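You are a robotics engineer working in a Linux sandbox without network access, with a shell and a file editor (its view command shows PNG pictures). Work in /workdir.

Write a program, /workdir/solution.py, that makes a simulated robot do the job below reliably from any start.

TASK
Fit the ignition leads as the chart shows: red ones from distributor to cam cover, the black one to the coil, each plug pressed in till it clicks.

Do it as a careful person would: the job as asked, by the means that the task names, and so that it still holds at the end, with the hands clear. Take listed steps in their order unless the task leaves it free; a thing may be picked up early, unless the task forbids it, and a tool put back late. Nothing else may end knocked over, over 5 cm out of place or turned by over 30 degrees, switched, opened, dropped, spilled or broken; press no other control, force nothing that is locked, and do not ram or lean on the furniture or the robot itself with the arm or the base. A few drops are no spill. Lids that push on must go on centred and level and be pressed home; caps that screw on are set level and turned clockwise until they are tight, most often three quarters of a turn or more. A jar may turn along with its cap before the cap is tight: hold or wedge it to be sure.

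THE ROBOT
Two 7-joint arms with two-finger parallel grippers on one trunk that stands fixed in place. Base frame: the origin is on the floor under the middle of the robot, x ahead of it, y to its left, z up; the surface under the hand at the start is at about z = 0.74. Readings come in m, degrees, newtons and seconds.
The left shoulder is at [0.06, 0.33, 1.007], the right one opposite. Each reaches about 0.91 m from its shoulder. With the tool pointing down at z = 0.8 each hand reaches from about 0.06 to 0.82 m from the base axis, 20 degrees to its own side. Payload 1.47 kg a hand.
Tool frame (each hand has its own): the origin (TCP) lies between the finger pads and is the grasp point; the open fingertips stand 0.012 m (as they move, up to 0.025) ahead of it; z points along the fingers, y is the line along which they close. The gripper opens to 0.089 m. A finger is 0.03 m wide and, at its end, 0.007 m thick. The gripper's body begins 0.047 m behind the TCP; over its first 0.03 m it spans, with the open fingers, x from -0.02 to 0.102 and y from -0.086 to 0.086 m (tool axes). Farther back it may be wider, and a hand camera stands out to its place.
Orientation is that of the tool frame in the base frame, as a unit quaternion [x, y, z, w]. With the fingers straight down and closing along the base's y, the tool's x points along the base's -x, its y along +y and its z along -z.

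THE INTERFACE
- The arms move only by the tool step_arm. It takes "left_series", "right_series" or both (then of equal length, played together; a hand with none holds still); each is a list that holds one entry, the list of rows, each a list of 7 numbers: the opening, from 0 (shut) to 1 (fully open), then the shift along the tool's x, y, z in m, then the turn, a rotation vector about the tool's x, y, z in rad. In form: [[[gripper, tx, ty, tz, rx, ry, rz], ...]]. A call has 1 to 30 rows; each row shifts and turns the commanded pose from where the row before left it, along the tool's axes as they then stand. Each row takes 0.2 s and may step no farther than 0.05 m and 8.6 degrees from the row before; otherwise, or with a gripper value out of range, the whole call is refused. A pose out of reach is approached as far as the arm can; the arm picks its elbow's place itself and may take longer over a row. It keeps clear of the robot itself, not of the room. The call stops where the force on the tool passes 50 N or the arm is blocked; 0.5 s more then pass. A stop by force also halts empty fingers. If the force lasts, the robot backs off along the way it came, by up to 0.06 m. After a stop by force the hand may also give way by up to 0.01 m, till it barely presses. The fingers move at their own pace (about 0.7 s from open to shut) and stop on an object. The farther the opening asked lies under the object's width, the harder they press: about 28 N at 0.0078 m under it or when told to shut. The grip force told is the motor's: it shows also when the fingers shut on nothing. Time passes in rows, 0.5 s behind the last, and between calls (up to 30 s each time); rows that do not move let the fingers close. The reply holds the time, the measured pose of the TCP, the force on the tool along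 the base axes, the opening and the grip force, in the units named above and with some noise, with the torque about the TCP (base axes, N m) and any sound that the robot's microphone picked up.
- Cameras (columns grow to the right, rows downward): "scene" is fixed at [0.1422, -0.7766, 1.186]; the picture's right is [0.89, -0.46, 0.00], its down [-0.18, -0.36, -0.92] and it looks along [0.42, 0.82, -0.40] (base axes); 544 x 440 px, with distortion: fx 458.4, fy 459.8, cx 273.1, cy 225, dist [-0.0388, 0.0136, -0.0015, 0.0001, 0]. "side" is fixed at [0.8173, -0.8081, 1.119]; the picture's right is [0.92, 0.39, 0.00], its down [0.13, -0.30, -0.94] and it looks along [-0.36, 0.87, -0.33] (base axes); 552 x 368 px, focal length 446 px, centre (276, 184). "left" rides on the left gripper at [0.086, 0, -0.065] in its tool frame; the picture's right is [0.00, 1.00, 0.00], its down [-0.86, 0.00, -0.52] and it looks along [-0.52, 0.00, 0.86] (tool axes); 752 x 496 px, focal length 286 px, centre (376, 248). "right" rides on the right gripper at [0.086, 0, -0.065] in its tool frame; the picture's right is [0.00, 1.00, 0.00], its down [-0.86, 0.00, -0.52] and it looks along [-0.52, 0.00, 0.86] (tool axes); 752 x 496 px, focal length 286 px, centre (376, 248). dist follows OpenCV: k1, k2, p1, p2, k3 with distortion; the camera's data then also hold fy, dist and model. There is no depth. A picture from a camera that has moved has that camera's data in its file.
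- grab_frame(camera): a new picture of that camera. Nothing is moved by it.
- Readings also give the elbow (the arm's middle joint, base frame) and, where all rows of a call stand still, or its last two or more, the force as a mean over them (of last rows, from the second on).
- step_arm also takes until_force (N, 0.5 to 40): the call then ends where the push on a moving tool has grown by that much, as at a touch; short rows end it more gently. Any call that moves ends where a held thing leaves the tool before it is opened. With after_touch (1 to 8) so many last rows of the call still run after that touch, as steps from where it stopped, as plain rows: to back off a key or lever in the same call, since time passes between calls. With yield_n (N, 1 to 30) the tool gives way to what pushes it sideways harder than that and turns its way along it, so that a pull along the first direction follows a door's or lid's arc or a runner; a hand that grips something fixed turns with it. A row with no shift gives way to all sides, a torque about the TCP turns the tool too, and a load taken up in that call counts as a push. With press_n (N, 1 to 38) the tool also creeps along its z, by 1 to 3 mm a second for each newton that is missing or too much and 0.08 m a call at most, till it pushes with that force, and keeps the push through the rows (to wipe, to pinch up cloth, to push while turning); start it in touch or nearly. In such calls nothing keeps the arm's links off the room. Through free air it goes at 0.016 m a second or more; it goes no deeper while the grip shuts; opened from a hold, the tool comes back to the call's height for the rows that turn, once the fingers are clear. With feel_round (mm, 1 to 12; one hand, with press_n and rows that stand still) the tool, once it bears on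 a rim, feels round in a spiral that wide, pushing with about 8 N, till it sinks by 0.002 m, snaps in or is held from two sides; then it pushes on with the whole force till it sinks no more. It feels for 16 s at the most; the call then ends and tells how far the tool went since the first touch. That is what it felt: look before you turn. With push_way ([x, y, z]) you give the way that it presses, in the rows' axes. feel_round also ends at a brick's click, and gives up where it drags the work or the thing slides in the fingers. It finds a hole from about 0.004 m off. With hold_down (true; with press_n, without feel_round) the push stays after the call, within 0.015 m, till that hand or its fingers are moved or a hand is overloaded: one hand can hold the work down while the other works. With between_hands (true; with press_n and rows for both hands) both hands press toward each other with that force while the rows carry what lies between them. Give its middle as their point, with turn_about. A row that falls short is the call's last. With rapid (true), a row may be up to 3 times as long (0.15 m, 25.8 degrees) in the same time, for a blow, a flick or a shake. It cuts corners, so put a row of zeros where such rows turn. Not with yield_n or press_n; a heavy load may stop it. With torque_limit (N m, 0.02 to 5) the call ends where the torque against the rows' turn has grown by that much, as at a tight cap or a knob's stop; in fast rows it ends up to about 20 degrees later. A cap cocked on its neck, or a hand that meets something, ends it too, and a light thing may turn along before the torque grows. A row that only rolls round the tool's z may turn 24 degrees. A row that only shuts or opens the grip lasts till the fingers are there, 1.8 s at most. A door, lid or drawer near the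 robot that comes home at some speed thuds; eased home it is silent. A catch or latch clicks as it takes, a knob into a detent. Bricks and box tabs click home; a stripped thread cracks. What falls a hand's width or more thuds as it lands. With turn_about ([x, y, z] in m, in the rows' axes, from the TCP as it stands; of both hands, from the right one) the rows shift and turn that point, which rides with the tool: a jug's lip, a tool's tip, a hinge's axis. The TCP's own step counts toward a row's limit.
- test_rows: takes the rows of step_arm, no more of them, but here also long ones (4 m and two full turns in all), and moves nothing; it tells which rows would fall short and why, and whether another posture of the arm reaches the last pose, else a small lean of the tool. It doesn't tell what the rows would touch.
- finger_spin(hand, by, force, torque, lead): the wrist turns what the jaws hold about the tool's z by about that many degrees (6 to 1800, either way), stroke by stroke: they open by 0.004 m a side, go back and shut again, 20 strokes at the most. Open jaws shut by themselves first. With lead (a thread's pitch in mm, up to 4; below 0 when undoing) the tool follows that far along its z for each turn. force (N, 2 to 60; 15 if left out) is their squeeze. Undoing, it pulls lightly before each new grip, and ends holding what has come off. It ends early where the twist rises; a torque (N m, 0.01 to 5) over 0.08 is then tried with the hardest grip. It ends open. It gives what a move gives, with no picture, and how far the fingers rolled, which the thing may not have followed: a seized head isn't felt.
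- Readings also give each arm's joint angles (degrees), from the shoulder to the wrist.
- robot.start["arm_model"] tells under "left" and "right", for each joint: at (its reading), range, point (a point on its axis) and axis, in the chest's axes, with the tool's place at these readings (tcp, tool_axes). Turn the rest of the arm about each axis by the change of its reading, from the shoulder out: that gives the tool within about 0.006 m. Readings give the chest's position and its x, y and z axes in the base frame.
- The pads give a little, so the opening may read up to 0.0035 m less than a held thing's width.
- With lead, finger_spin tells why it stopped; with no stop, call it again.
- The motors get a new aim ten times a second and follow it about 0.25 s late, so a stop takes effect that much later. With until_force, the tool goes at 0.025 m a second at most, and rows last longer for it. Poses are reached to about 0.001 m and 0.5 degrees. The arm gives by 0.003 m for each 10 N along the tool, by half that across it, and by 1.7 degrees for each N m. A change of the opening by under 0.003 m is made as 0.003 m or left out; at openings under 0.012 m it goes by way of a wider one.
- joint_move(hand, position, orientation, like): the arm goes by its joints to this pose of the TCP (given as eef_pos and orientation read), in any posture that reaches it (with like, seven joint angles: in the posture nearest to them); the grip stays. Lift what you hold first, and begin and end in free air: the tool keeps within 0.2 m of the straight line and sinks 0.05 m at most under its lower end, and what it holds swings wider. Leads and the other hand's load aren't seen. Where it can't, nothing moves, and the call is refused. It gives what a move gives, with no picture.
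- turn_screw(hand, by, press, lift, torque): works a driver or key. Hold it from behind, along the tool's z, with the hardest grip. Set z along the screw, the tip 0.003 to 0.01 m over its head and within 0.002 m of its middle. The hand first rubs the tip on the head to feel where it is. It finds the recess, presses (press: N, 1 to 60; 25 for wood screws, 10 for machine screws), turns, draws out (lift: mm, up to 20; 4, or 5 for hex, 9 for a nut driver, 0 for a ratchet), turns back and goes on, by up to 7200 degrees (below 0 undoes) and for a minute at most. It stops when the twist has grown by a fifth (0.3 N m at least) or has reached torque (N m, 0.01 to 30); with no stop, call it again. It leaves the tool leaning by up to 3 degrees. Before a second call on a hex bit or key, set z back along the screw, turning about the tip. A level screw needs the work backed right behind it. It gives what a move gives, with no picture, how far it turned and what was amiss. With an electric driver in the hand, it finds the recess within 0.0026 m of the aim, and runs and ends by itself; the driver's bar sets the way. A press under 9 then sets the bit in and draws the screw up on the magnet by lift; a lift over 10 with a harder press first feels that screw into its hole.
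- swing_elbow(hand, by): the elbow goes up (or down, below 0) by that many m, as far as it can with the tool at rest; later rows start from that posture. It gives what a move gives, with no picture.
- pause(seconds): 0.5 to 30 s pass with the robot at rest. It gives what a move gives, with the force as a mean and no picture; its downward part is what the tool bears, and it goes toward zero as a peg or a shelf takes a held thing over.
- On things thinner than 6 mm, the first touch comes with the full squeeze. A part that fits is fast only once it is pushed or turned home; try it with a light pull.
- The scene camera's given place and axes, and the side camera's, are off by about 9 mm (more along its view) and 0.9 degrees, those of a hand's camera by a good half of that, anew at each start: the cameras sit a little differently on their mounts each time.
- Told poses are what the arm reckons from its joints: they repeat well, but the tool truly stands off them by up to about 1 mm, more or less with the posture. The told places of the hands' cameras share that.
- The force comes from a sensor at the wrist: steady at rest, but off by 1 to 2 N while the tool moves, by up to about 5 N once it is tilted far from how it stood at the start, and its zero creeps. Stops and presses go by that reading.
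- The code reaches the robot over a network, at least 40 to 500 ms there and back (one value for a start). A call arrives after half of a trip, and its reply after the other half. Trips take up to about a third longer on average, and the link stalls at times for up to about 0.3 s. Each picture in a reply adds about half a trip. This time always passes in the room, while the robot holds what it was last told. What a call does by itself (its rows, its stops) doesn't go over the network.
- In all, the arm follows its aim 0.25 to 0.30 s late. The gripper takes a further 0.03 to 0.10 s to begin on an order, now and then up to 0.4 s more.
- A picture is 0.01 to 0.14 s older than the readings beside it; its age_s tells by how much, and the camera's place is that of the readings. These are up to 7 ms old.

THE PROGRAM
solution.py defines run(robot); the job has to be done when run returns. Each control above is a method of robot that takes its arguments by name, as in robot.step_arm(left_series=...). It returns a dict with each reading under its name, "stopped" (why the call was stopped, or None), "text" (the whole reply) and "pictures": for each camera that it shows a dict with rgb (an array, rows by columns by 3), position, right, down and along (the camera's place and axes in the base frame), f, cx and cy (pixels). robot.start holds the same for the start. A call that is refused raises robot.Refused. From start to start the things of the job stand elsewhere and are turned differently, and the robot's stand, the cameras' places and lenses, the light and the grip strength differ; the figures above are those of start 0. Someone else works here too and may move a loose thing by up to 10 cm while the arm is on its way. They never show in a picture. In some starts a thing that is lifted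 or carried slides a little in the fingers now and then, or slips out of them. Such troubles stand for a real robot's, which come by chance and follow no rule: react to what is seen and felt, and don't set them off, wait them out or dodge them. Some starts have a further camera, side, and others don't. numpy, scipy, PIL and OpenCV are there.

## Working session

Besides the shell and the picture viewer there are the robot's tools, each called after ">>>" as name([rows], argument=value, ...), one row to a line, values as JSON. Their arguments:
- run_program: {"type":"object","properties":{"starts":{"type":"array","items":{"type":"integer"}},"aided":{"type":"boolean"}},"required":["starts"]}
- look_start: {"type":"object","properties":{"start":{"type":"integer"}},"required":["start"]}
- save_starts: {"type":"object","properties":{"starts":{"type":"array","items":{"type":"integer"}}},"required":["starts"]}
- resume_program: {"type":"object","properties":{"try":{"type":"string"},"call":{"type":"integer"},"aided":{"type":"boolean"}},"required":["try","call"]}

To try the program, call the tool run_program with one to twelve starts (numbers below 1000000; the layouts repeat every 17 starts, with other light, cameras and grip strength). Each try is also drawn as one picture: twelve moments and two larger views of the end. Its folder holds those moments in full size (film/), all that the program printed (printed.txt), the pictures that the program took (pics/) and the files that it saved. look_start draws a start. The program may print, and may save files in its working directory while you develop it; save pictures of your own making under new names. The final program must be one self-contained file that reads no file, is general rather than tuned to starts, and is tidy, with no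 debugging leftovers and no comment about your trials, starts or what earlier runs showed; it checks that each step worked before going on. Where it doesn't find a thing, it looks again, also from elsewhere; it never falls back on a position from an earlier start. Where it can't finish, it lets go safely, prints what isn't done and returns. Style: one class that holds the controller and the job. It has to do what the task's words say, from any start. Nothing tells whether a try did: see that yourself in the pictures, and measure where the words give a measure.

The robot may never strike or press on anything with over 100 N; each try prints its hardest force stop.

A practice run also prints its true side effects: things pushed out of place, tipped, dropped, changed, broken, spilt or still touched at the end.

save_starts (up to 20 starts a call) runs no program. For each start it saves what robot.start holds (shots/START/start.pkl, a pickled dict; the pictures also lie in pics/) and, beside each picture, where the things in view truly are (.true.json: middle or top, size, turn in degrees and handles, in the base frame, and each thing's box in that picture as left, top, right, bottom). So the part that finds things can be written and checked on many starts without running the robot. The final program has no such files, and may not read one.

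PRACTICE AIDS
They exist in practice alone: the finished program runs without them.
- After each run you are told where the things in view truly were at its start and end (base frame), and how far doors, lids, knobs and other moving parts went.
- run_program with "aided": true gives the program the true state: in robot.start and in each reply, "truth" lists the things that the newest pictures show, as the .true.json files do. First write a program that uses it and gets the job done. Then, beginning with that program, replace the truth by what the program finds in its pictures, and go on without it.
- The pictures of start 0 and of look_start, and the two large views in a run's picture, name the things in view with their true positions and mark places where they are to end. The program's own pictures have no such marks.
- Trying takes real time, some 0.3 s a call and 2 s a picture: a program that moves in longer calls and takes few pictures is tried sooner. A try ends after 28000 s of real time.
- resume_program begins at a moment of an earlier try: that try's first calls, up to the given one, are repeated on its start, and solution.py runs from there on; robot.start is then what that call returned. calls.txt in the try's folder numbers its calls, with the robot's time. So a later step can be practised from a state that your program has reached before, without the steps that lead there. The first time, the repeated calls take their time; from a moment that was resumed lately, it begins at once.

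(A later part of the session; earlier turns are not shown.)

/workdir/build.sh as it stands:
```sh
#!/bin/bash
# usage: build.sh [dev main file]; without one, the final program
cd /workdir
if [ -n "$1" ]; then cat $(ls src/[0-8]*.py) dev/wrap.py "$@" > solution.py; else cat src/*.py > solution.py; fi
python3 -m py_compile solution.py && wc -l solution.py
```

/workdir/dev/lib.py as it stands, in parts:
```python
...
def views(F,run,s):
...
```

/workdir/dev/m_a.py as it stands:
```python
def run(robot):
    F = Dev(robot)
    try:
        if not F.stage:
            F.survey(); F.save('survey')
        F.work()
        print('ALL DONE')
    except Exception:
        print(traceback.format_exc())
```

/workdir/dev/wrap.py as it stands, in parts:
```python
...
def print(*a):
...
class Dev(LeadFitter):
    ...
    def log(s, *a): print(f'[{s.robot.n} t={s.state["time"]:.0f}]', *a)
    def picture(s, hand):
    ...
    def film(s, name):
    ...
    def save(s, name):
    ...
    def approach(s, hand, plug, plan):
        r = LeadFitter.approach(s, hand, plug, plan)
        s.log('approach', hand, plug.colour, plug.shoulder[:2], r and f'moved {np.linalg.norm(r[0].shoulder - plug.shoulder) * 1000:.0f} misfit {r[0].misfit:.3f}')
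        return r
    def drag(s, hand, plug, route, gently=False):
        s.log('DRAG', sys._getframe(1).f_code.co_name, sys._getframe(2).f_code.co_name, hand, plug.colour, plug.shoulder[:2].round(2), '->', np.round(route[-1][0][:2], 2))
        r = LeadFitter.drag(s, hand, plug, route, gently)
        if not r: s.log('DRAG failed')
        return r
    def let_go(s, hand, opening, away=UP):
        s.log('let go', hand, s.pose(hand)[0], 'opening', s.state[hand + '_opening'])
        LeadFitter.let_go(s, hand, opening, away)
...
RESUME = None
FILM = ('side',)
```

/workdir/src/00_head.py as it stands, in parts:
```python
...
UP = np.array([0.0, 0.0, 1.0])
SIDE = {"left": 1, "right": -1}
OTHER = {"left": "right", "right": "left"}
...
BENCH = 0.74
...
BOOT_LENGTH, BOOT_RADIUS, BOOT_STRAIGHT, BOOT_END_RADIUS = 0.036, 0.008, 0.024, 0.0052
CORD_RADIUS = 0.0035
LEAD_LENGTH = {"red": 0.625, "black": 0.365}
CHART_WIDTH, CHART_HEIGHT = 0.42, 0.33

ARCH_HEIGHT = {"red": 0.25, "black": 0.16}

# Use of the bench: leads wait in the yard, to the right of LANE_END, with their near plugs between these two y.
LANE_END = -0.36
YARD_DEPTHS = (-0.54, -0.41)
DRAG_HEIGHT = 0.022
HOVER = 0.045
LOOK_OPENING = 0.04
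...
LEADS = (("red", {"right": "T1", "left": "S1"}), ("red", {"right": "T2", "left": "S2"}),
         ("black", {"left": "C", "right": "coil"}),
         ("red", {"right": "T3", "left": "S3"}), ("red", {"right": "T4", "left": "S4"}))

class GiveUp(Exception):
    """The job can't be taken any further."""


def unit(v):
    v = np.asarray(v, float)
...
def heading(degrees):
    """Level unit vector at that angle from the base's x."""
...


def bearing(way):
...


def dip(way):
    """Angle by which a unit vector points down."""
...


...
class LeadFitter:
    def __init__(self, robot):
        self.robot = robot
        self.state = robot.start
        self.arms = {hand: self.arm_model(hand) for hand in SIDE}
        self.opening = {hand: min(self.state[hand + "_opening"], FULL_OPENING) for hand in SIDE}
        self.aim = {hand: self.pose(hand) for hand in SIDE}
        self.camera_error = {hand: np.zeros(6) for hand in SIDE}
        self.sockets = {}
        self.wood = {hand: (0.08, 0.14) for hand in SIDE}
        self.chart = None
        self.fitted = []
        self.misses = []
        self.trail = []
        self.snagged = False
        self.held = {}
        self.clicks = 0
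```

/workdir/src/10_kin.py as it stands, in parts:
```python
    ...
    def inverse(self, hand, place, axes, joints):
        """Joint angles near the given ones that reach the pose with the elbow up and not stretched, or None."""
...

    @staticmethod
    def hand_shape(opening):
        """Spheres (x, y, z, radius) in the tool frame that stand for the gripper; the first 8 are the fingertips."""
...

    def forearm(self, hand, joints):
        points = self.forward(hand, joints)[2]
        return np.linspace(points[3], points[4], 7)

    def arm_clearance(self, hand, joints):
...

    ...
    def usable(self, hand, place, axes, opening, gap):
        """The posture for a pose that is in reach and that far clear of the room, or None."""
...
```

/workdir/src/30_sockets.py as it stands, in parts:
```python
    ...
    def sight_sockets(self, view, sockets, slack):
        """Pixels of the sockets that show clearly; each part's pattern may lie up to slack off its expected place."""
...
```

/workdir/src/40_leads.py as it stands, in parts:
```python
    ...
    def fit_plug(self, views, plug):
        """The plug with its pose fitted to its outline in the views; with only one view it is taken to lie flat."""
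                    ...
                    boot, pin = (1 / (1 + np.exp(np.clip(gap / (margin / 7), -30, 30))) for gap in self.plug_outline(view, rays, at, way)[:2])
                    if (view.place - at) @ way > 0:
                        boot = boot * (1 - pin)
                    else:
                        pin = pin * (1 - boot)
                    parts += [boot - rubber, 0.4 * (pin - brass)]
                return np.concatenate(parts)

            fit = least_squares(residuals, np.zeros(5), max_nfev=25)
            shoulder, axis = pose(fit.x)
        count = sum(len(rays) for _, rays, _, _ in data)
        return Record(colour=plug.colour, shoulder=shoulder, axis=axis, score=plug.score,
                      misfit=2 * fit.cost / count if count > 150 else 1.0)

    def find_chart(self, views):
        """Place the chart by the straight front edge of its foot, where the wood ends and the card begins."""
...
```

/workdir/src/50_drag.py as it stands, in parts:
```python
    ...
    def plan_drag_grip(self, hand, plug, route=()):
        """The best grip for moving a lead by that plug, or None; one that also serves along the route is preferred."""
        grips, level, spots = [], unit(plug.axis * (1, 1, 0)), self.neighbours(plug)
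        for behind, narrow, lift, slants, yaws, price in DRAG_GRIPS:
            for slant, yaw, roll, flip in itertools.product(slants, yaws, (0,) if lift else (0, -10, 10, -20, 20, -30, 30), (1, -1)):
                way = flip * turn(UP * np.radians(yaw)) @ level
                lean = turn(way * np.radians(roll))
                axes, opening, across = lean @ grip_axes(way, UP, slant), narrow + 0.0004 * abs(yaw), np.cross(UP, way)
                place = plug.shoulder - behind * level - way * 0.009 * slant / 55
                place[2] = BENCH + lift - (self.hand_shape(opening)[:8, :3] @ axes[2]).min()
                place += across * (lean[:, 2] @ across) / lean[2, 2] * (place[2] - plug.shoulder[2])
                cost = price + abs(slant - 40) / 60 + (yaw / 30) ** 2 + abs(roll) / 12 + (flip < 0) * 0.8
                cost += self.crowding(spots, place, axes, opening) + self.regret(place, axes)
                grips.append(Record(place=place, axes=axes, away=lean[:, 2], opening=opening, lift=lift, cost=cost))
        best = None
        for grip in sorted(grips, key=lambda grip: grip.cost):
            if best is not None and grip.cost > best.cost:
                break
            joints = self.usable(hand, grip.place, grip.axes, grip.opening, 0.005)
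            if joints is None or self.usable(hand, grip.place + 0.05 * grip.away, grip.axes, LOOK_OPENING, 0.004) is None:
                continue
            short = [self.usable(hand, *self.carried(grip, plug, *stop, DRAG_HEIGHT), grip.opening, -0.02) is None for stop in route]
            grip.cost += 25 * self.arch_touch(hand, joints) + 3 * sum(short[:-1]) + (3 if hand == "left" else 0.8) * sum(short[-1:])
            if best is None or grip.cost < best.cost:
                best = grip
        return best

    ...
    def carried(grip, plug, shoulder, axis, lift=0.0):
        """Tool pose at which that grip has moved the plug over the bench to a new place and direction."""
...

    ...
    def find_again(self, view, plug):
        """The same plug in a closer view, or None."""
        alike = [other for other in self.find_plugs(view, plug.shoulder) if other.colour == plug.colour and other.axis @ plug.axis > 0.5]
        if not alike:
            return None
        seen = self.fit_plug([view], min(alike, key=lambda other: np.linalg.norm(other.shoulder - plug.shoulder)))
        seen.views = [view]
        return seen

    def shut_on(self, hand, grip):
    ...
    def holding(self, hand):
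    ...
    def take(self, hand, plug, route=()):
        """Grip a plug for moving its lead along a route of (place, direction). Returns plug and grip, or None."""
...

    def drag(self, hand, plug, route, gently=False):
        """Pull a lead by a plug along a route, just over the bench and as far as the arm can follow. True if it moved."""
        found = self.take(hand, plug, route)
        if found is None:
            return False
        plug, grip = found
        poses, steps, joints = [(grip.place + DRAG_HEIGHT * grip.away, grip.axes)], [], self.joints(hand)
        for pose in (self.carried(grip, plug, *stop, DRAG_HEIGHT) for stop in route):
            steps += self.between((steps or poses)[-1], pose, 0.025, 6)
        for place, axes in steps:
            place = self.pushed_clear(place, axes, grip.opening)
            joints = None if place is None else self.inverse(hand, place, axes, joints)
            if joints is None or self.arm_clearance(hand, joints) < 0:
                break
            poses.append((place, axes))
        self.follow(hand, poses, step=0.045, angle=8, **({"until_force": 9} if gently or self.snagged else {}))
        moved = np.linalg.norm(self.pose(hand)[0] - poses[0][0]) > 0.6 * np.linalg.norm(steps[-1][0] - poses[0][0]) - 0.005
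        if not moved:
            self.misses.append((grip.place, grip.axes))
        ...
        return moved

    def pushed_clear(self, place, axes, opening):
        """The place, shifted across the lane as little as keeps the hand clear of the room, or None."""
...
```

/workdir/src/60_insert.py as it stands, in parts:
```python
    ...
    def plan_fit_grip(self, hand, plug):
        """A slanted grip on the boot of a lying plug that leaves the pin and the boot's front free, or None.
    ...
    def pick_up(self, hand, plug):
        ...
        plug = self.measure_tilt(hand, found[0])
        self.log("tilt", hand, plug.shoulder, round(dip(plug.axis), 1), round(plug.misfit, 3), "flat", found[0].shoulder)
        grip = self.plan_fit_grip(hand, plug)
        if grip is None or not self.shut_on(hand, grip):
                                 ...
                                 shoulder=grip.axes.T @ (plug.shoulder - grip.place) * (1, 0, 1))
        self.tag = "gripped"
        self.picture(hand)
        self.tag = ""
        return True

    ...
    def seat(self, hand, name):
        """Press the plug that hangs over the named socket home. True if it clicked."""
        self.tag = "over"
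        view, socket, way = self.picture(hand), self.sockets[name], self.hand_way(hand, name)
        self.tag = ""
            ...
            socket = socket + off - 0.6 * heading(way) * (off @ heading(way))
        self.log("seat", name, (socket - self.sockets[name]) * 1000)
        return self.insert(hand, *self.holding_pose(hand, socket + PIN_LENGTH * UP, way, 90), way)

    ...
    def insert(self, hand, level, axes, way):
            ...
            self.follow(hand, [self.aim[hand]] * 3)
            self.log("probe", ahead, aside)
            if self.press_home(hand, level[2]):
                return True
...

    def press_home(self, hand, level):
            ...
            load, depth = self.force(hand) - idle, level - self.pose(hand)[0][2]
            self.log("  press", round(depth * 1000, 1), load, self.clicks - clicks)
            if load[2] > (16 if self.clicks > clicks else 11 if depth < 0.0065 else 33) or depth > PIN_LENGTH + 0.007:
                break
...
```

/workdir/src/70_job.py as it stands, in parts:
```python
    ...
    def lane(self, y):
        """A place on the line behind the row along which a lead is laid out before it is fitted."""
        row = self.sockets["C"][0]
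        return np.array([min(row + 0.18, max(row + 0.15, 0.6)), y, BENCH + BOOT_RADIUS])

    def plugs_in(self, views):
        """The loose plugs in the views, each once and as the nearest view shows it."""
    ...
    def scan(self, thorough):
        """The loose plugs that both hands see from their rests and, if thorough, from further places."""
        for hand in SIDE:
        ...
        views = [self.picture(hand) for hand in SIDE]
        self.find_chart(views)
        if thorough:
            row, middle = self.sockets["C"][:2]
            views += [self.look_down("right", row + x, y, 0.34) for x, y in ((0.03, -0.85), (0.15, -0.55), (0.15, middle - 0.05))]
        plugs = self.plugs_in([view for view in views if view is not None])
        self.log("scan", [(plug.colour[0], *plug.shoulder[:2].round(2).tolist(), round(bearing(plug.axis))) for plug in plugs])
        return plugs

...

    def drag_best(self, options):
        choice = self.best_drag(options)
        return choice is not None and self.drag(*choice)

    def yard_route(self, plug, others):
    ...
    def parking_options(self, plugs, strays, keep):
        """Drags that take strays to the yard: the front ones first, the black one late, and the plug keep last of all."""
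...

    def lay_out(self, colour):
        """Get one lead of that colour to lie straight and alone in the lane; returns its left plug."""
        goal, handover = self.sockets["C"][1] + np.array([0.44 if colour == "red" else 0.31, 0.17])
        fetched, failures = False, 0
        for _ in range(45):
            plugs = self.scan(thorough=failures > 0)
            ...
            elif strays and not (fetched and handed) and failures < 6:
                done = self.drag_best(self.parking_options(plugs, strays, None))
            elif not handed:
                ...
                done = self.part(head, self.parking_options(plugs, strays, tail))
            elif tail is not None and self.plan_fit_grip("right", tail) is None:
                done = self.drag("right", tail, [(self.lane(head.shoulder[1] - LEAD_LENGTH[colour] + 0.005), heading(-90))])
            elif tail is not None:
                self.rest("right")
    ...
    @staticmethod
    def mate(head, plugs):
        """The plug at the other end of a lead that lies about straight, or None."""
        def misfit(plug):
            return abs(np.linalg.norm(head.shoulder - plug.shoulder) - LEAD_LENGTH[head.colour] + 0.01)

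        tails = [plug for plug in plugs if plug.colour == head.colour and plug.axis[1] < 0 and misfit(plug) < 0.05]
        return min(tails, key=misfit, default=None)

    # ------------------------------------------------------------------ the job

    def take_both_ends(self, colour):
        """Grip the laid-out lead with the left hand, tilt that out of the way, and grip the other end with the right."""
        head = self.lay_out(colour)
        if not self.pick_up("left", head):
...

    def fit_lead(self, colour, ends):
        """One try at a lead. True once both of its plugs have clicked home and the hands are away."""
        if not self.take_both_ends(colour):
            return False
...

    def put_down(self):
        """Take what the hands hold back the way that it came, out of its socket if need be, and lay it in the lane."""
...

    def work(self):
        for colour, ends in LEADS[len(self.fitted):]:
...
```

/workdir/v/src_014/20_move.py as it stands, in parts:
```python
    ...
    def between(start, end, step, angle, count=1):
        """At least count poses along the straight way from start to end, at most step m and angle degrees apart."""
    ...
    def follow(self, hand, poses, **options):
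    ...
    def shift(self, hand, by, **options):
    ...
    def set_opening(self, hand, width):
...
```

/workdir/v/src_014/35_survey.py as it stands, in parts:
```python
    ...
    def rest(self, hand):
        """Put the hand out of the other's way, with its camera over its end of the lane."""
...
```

View /workdir/v/m.png

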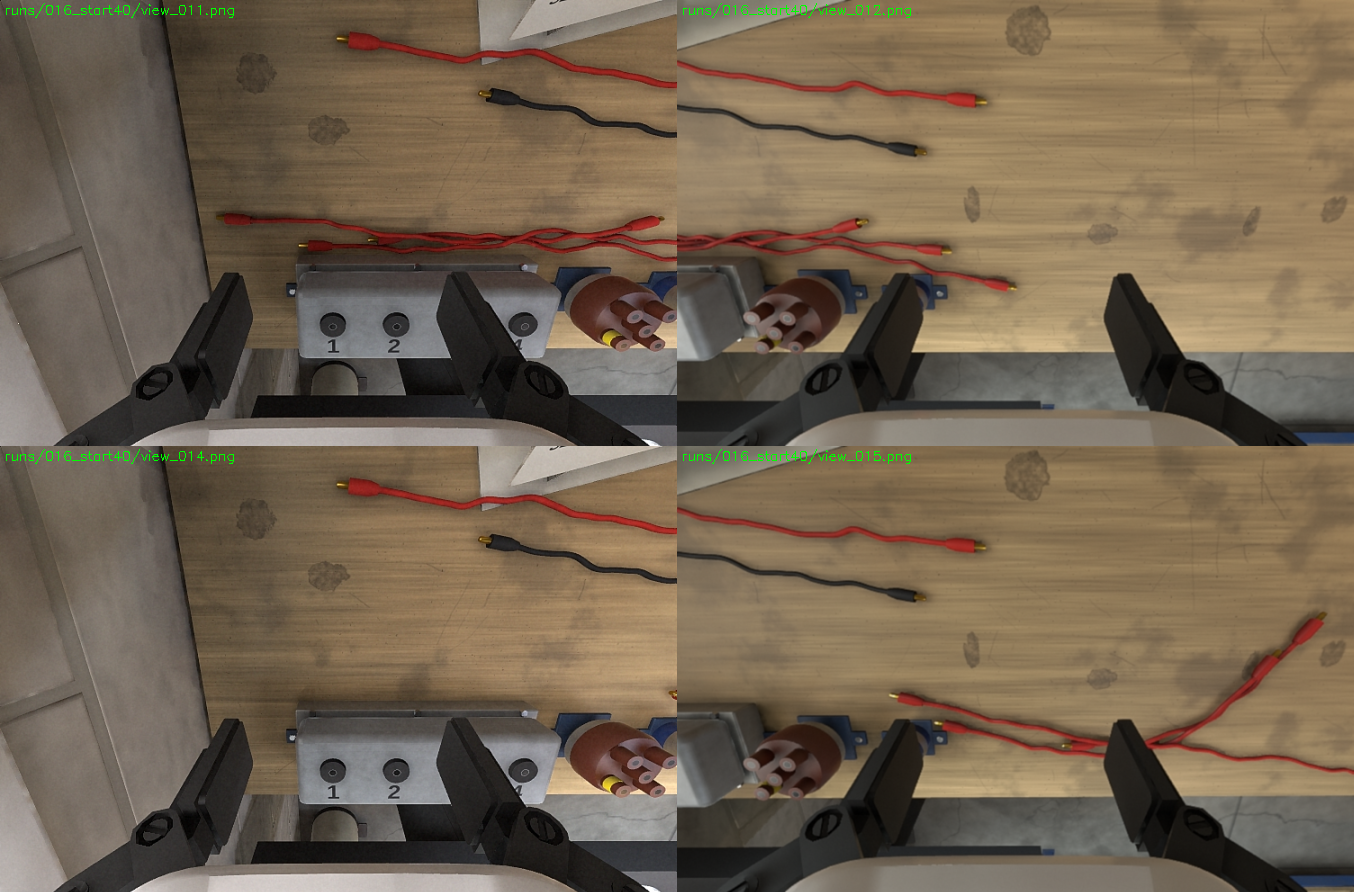

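```bash
cd /workdir; rm -rf v/src_016; cp -r src v/src_016; python3 - <<'E'
import re
def edit(p, pairs):
    s=open(p).read()
    for a,b in pairs:
        assert s.count(a)==1,(p,a,s.count(a))
        s=s.replace(a,b)
    open(p,'w').write(s)

edit('src/00_head.py',[
('CORD_RADIUS = 0.0035\n',''),
('CHART_WIDTH, CHART_HEIGHT = 0.42, 0.33\n\nARCH_HEIGHT = {"red": 0.25, "black": 0.16}\n','ARCH_HEIGHT = {"red": 0.25, "black": 0.16}\nCHART_WIDTH, CHART_HEIGHT = 0.42, 0.33\n'),
('DRAG_HEIGHT = 0.022\n','''# How far a laid-out lead's left plug lies left of the distributor, and how far the lane is moved back for each new try.
LANE_GOAL = {"red": 0.44, "black": 0.31}
LANE_SHIFTS = (0.0, 0.025, 0.0, 0.04, -0.015, 0.025)
DRAG_HEIGHT = 0.022
DRAG_STEP, STEPS_PER_LOOK = 0.025, 5
'''),
('''class GiveUp(Exception):
    """The job can't be taken any further."""


''',''),
('        self.trail = []\n','        self.trail = []\n        self.lane_shift = 0.0\n'),
])
for p in ('src/35_survey.py','src/70_job.py'):
    s=open(p).read().replace('GiveUp','RuntimeError'); open(p,'w').write(s)

edit('src/10_kin.py',[
('''    def forearm(self, hand, joints):''','''    def hands_gap(self, hand, place, axes):
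        """Least gap between the gripper at that pose and the other one where it stands."""
        shape, (other_place, other_axes) = self.hand_shape(LOOK_OPENING), self.aim[OTHER[hand]]
        own, other = place + shape[:, :3] @ axes.T, other_place + shape[:, :3] @ other_axes.T
        return (np.linalg.norm(own[:, None] - other, axis=-1) - shape[:, 3:] - shape[:, 3]).min()

    def forearm(self, hand, joints):'''),
])

s=open('src/50_drag.py').read()
a=s.index('    def drag(self'); b=s.index('    def pushed_clear')
s=s[:a]+'''    def drag(self, hand, plug, route, gently=False, watched=False):
        """Pull a lead by a plug along a route, just over the bench and as far as the arm can follow. True if it moved."""
        found = self.take(hand, plug, route)
        if found is None:
            return False
        plug, grip = found
        poses, steps, joints = [(grip.place + DRAG_HEIGHT * grip.away, grip.axes)], [], self.joints(hand)
        for pose in (self.carried(grip, plug, *stop, DRAG_HEIGHT) for stop in route):
            steps += self.between((steps or poses)[-1], pose, DRAG_STEP, 6)
        for place, axes in steps:
            place = self.pushed_clear(place, axes, grip.opening)
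            joints = None if place is None else self.inverse(hand, place, axes, joints)
            if joints is None or self.arm_clearance(hand, joints) < 0:
                break
            poses.append((place, axes))
        if watched:
            self.pull_free(plug.colour, grip.axes.T @ (plug.shoulder - grip.place), poses)
        else:
            self.pull(hand, poses, gently)
        moved = np.linalg.norm(self.pose(hand)[0] - poses[0][0]) > 0.6 * np.linalg.norm(steps[-1][0] - poses[0][0]) - 0.005
        if not moved:
            self.misses.append((grip.place, grip.axes))
        self.shift(hand, (grip.place[2] + 0.003 - self.aim[hand][0][2]) * UP, step=0.006, until_force=4)
        self.let_go(hand, max(grip.opening + 0.004, 0.024))
        return moved

    def pull(self, hand, poses, gently=False):
        limit = {"until_force": 9} if gently or self.snagged else {}
        return self.follow(hand, poses, step=0.045, angle=8, **limit) and self.holding(hand)

    def pull_free(self, colour, shoulder, poses):
        """Pull the right hand's lead out of the heap in stages; the left hand takes back the leads that come along."""
        resting = [plug.shoulder for plug in self.left_plugs()]
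        for first in range(0, len(poses), STEPS_PER_LOOK):
            if not self.pull("right", poses[first:first + STEPS_PER_LOOK]):
                break
            place, axes = self.pose("right")
            self.take_back(colour, place + axes @ shoulder, resting)

    def left_plugs(self):
        self.rest("left")
        return [plug for plug in self.plugs_in([self.picture("left")]) if self.points_left(plug)]

    def take_back(self, colour, held, resting):
        """Pull back the left plugs that have left their resting places, save that of the lead which is held by its other end."""
        sure = True
        for _ in range(4):
            moved = [plug for plug in self.left_plugs() if all(np.linalg.norm(plug.shoulder - at) > 0.04 for at in resting)]
            own = self.mate(Record(colour=colour, shoulder=held), moved) if sure else None
            options = []
            for plug in moved:
                x, y = plug.shoulder[:2]
                back = min(y + STEPS_PER_LOOK * DRAG_STEP, self.sockets["C"][1] + LANE_GOAL[plug.colour] + 0.02)
                if plug is not own and back > y + 0.04:
                    place = np.array([max(x, self.sockets["C"][0] + 0.12), back, BENCH + BOOT_RADIUS])
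                    options.append(("left", plug, [(place, heading(90))], -12 * y))
            choice = self.best_drag(options)
            if choice is None:
                break
            if self.drag(*choice, gently=True):
                resting.append(choice[2][0][0])
            elif own is not None and self.mate(Record(colour=colour, shoulder=held), [choice[1]]):
                resting.append(choice[1].shoulder)
                sure = False
        self.rest("left")

'''+s[b:]
open('src/50_drag.py','w').write(s)
edit('src/50_drag.py',[
('''            if joints is None or self.usable(hand, grip.place + 0.05 * grip.away, grip.axes, LOOK_OPENING, 0.004) is None:
                continue
''','''            above = grip.place + 0.05 * grip.away, grip.axes
            if joints is None or self.usable(hand, *above, LOOK_OPENING, 0.004) is None or self.hands_gap(hand, *above) < 0.02:
                continue
'''),
])

edit('src/60_insert.py',[
('''        self.log("tilt", hand, plug.shoulder, round(dip(plug.axis), 1), round(plug.misfit, 3), "flat", found[0].shoulder)\n''',''),
('''        self.tag = "gripped"
        self.picture(hand)
        self.tag = ""
''',''),
('        self.tag = "over"\n',''),
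('        self.tag = ""\n',''),
('        self.log("seat", name, (socket - self.sockets[name]) * 1000)\n',''),
('            self.log("probe", ahead, aside)\n',''),
('            self.log("  press", round(depth * 1000, 1), load, self.clicks - clicks)\n',''),
])
edit('src/40_leads.py',[
('''        count = sum(len(rays) for _, rays, _, _ in data)
        return Record(colour=plug.colour, shoulder=shoulder, axis=axis, score=plug.score,
                      misfit=2 * fit.cost / count if count > 150 else 1.0)
''','''        return Record(colour=plug.colour, shoulder=shoulder, axis=axis, views=views)
'''),
('''            fit = least_squares(residuals, np.zeros(5), max_nfev=25)
            shoulder, axis = pose(fit.x)
''','''            shoulder, axis = pose(least_squares(residuals, np.zeros(5), max_nfev=25).x)
'''),
])
edit('src/50_drag.py',[
('''        seen = self.fit_plug([view], min(alike, key=lambda other: np.linalg.norm(other.shoulder - plug.shoulder)))
        seen.views = [view]
        return seen
''','''        return self.fit_plug([view], min(alike, key=lambda other: np.linalg.norm(other.shoulder - plug.shoulder)))
'''),
])

s=open('src/70_job.py').read()
s=re.sub(r' *self\.(log|film|save)\(.*\n','',s)
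open('src/70_job.py','w').write(s)
edit('src/70_job.py',[
('np.array([min(row + 0.18, max(row + 0.15, 0.6)), y,','np.array([min(row + 0.18, max(row + 0.15, 0.6)) + self.lane_shift, y,'),
('''        self.find_chart(views)
''','''        self.find_chart(views)
        self.set_opening("right", 0.014)
        views.append(self.picture("right"))
'''),
('''        """The loose plugs that both hands see from their rests and, if thorough, from further places."""''',
 '''        """The loose plugs seen from the hands' rests, also past narrowed fingers, and if thorough from further places."""'''),
('''        plugs = self.plugs_in([view for view in views if view is not None])
        return plugs
''','''        return self.plugs_in([view for view in views if view is not None])
'''),
('''    def drag_best(self, options):
        choice = self.best_drag(options)
        return choice is not None and self.drag(*choice)
''','''    def drag_best(self, options, watched=False):
        choice = self.best_drag(options)
        return choice is not None and self.drag(*choice, watched=watched)
'''),
('''        goal, handover = self.sockets["C"][1] + np.array([0.44 if colour == "red" else 0.31, 0.17])
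        fetched, failures = False, 0
''','''        goal, handover = self.sockets["C"][1] + np.array([LANE_GOAL[colour], 0.17])
        fetched, failures = False, 0
'''),
('''    def lay_out(self, colour):
        """Get one lead of that colour to lie straight and alone in the lane; returns its left plug."""''',
'''    def lay_out(self, colour, afresh):
        """Get one lead of that colour to lie straight and alone in the lane, afresh even if it does; returns its left plug."""'''),
('done = self.drag_best(self.parking_options(plugs, strays, None))','done = self.drag_best(self.parking_options(plugs, strays, None), watched=True)'),
('''            elif tail is not None and self.plan_fit_grip("right", tail) is None:
                done = self.drag("right", tail, [(self.lane(head.shoulder[1] - LEAD_LENGTH[colour] + 0.005), heading(-90))])
''','''            elif tail is not None and (afresh or not self.within_reach(tail)):
                done = self.drag("right", tail, [(self.lane(goal - LEAD_LENGTH[colour] - 0.07), heading(-90))])
                afresh = False
'''),
('''    @staticmethod
    def points_left(plug):''','''    def within_reach(self, tail):
        """Whether the right hand can take that plug, also once lifting the lead's other end has drawn it a little to the left."""
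        return all(self.plan_fit_grip("right", Record(colour=tail.colour, shoulder=tail.shoulder + (0, drawn, 0), axis=tail.axis))
                   for drawn in (0.0, 0.035))

    @staticmethod
    def points_left(plug):'''),
('''    def mate(head, plugs):
        """The plug at the other end of a lead that lies about straight, or None."""
        def misfit(plug):
            return abs(np.linalg.norm(head.shoulder - plug.shoulder) - LEAD_LENGTH[head.colour] + 0.01)

        tails = [plug for plug in plugs if plug.colour == head.colour and plug.axis[1] < 0 and misfit(plug) < 0.05]
        return min(tails, key=misfit, default=None)
''','''    def mate(end, plugs):
        """The plug at the other end of a lead that lies about straight, or None."""
        def misfit(plug):
            return abs(np.linalg.norm(plug.shoulder - end.shoulder) - LEAD_LENGTH[end.colour] + 0.005)

        return min((plug for plug in plugs if plug.colour == end.colour and misfit(plug) < 0.05
                    and plug.axis @ (plug.shoulder - end.shoulder) > 0), key=misfit, default=None)
'''),
('def take_both_ends(self, colour):','def take_both_ends(self, colour, afresh):'),
('head = self.lay_out(colour)','head = self.lay_out(colour, afresh)'),
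('def fit_lead(self, colour, ends):','def fit_lead(self, colour, ends, afresh):'),
('if not self.take_both_ends(colour):','if not self.take_both_ends(colour, afresh):'),
])
s=open('src/70_job.py').read()
s=s[:s.index('    def work(self):')]+'''    def fit_all(self):
        for colour, ends in LEADS[len(self.fitted):]:
            for attempt, self.lane_shift in enumerate(LANE_SHIFTS):
                if self.fit_lead(colour, ends, afresh=attempt > 0):
                    break
                self.put_down()
            else:
                raise RuntimeError(f"a {colour} lead would not go in")

    def empty_sockets(self):
        """Names of the sockets whose open hole shows from the hands' rests."""
        return {name for hand in SIDE for name in self.sight_sockets(self.picture(hand), self.sockets, 0.003)}

    def work(self):
        """Do the job, or as much of it as can be done, end with the hands empty and clear, and tell how it stands."""
        try:
            self.survey()
            self.fit_all()
        except (RuntimeError, self.robot.Refused) as trouble:
            print("Stopped:", trouble)
            self.put_down()
        empty = set()
        if self.sockets:
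            for hand in SIDE:
                self.rest(hand)
            empty = self.empty_sockets()
        undone = [f"{colour} lead {' to '.join(ends.values())}" for colour, ends in LEADS
                  if (colour, ends) not in self.fitted or empty & set(ends.values())]
        print("Not fitted: " + ", ".join(undone) if undone else "All five leads are fitted.")
'''
open('src/70_job.py','w').write(s)
open('src/90_run.py','w').write('''

def run(robot):
    LeadFitter(robot).work()
''')

# dev wrapper
s=open('dev/wrap.py').read()
s=s.replace(" misfit {r[0].misfit:.3f}","")
a=s.index("    def drag(s, hand"); b=s.index("    def let_go")
s=s[:a]+'''    def drag(s, hand, plug, route, gently=False, watched=False):
        s.log('DRAG', sys._getframe(1).f_code.co_name, sys._getframe(2).f_code.co_name, hand, plug.colour, plug.shoulder[:2].round(2), '->', np.round(route[-1][0][:2], 2))
        r = LeadFitter.drag(s, hand, plug, route, gently, watched)
        if not r: s.log('DRAG failed')
        return r
    @staticmethod
    def brief(plugs): return [(plug.colour[0], *plug.shoulder[:2].round(2).tolist(), round(bearing(plug.axis))) for plug in plugs]
    def scan(s, thorough):
        r = LeadFitter.scan(s, thorough); s.log('scan', s.brief(r)); return r
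    def left_plugs(s):
        r = LeadFitter.left_plugs(s); s.log('  watch', s.pose('right')[0][:2].round(2), s.brief(r)); return r
    def best_drag(s, options):
        r = LeadFitter.best_drag(s, options)
        if options: s.log('options' if r else 'NO GRIP', [(o[0], o[1].shoulder[:2].round(3).tolist()) for o in options])
        return r
    def measure_tilt(s, hand, plug):
        r = LeadFitter.measure_tilt(s, hand, plug); s.log('tilt', hand, r.shoulder, round(dip(r.axis), 1), round(bearing(r.axis)), len(r.views)); return r
    def seat(s, hand, name):
        s.log('seat', name); return LeadFitter.seat(s, hand, name)
    def press_home(s, hand, level):
        r = LeadFitter.press_home(s, hand, level); s.log('probe', r, 'depth', round((level - s.pose(hand)[0][2]) * 1000, 1)); return r
    def take_both_ends(s, colour, afresh):
        r = LeadFitter.take_both_ends(s, colour, afresh)
        if r: s.save('both%d' % len(s.fitted))
        return r
    def fit_lead(s, colour, ends, afresh):
        r = LeadFitter.fit_lead(s, colour, ends, afresh)
        if r: s.save(ends['left'])
        else: s.log('FAILED TRY', ends, list(s.held)); s.film('failed')
        return r
    def survey(s):
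        if not s.stage: LeadFitter.survey(s); s.save('survey')
    def empty_sockets(s):
        r = LeadFitter.empty_sockets(s); s.log('EMPTY', r); return r
'''+s[b:]
s=s.replace("FILM = ('side',)","FILM = ('scene',)")
open('dev/wrap.py','w').write(s)
open('dev/m_a.py','w').write('''def run(robot):
    try:
        Dev(robot).work()
    except Exception:
        print(traceback.format_exc())
''')
E
./build.sh dev/m_a.py; grep -n "\.score\|GiveUp\|self.log\|self.tag" src/*.py; sed -n '/def scan/,/def best_drag/p' src/70_job.py
```

```text
1504 solution.py
src/40_leads.py:77:        return sorted(plugs, key=lambda plug: -plug.score)
    def scan(self, thorough):
        """The loose plugs seen from the hands' rests, also past narrowed fingers, and if thorough from further places."""
        for hand in SIDE:
            self.rest(hand)
        views = [self.picture(hand) for hand in SIDE]
        self.find_chart(views)
        self.set_opening("right", 0.014)
        views.append(self.picture("right"))
        if thorough:
            row, middle = self.sockets["C"][:2]
            views += [self.look_down("right", row + x, y, 0.34) for x, y in ((0.03, -0.85), (0.15, -0.55), (0.15, middle - 0.05))]
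        return self.plugs_in([view for view in views if view is not None])

    def best_drag(self, options):
```

```bash
cd /workdir; python3 - <<'E'
def edit(p, pairs):
    s=open(p).read()
    for a,b in pairs:
        assert s.count(a)==1,(p,a,s.count(a))
        s=s.replace(a,b)
    open(p,'w').write(s)
edit('src/70_job.py',[
('''        def misfit(plug):
            return abs(np.linalg.norm(plug.shoulder - end.shoulder) - LEAD_LENGTH[end.colour] + 0.005)

        return min((plug for plug in plugs if plug.colour == end.colour and misfit(plug) < 0.05
                    and plug.axis @ (plug.shoulder - end.shoulder) > 0), key=misfit, default=None)
''','''        def slack(plug):
            return LEAD_LENGTH[end.colour] - np.linalg.norm(plug.shoulder - end.shoulder)

        others = [plug for plug in plugs if plug.colour == end.colour and -0.03 < slack(plug) < 0.06
                  and plug.axis @ (plug.shoulder - end.shoulder) > 0]
        return min(others, key=lambda plug: abs(slack(plug)), default=None)
'''),
('''            self.put_down()
        empty = set()
''','''            self.put_down()
            for hand in SIDE:
                if self.opening[hand] == 0:
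                    self.let_go(hand, 0.03)
        empty = set()
'''),
])
E
./build.sh dev/m_a.py
```

```text
1508 solution.py
```

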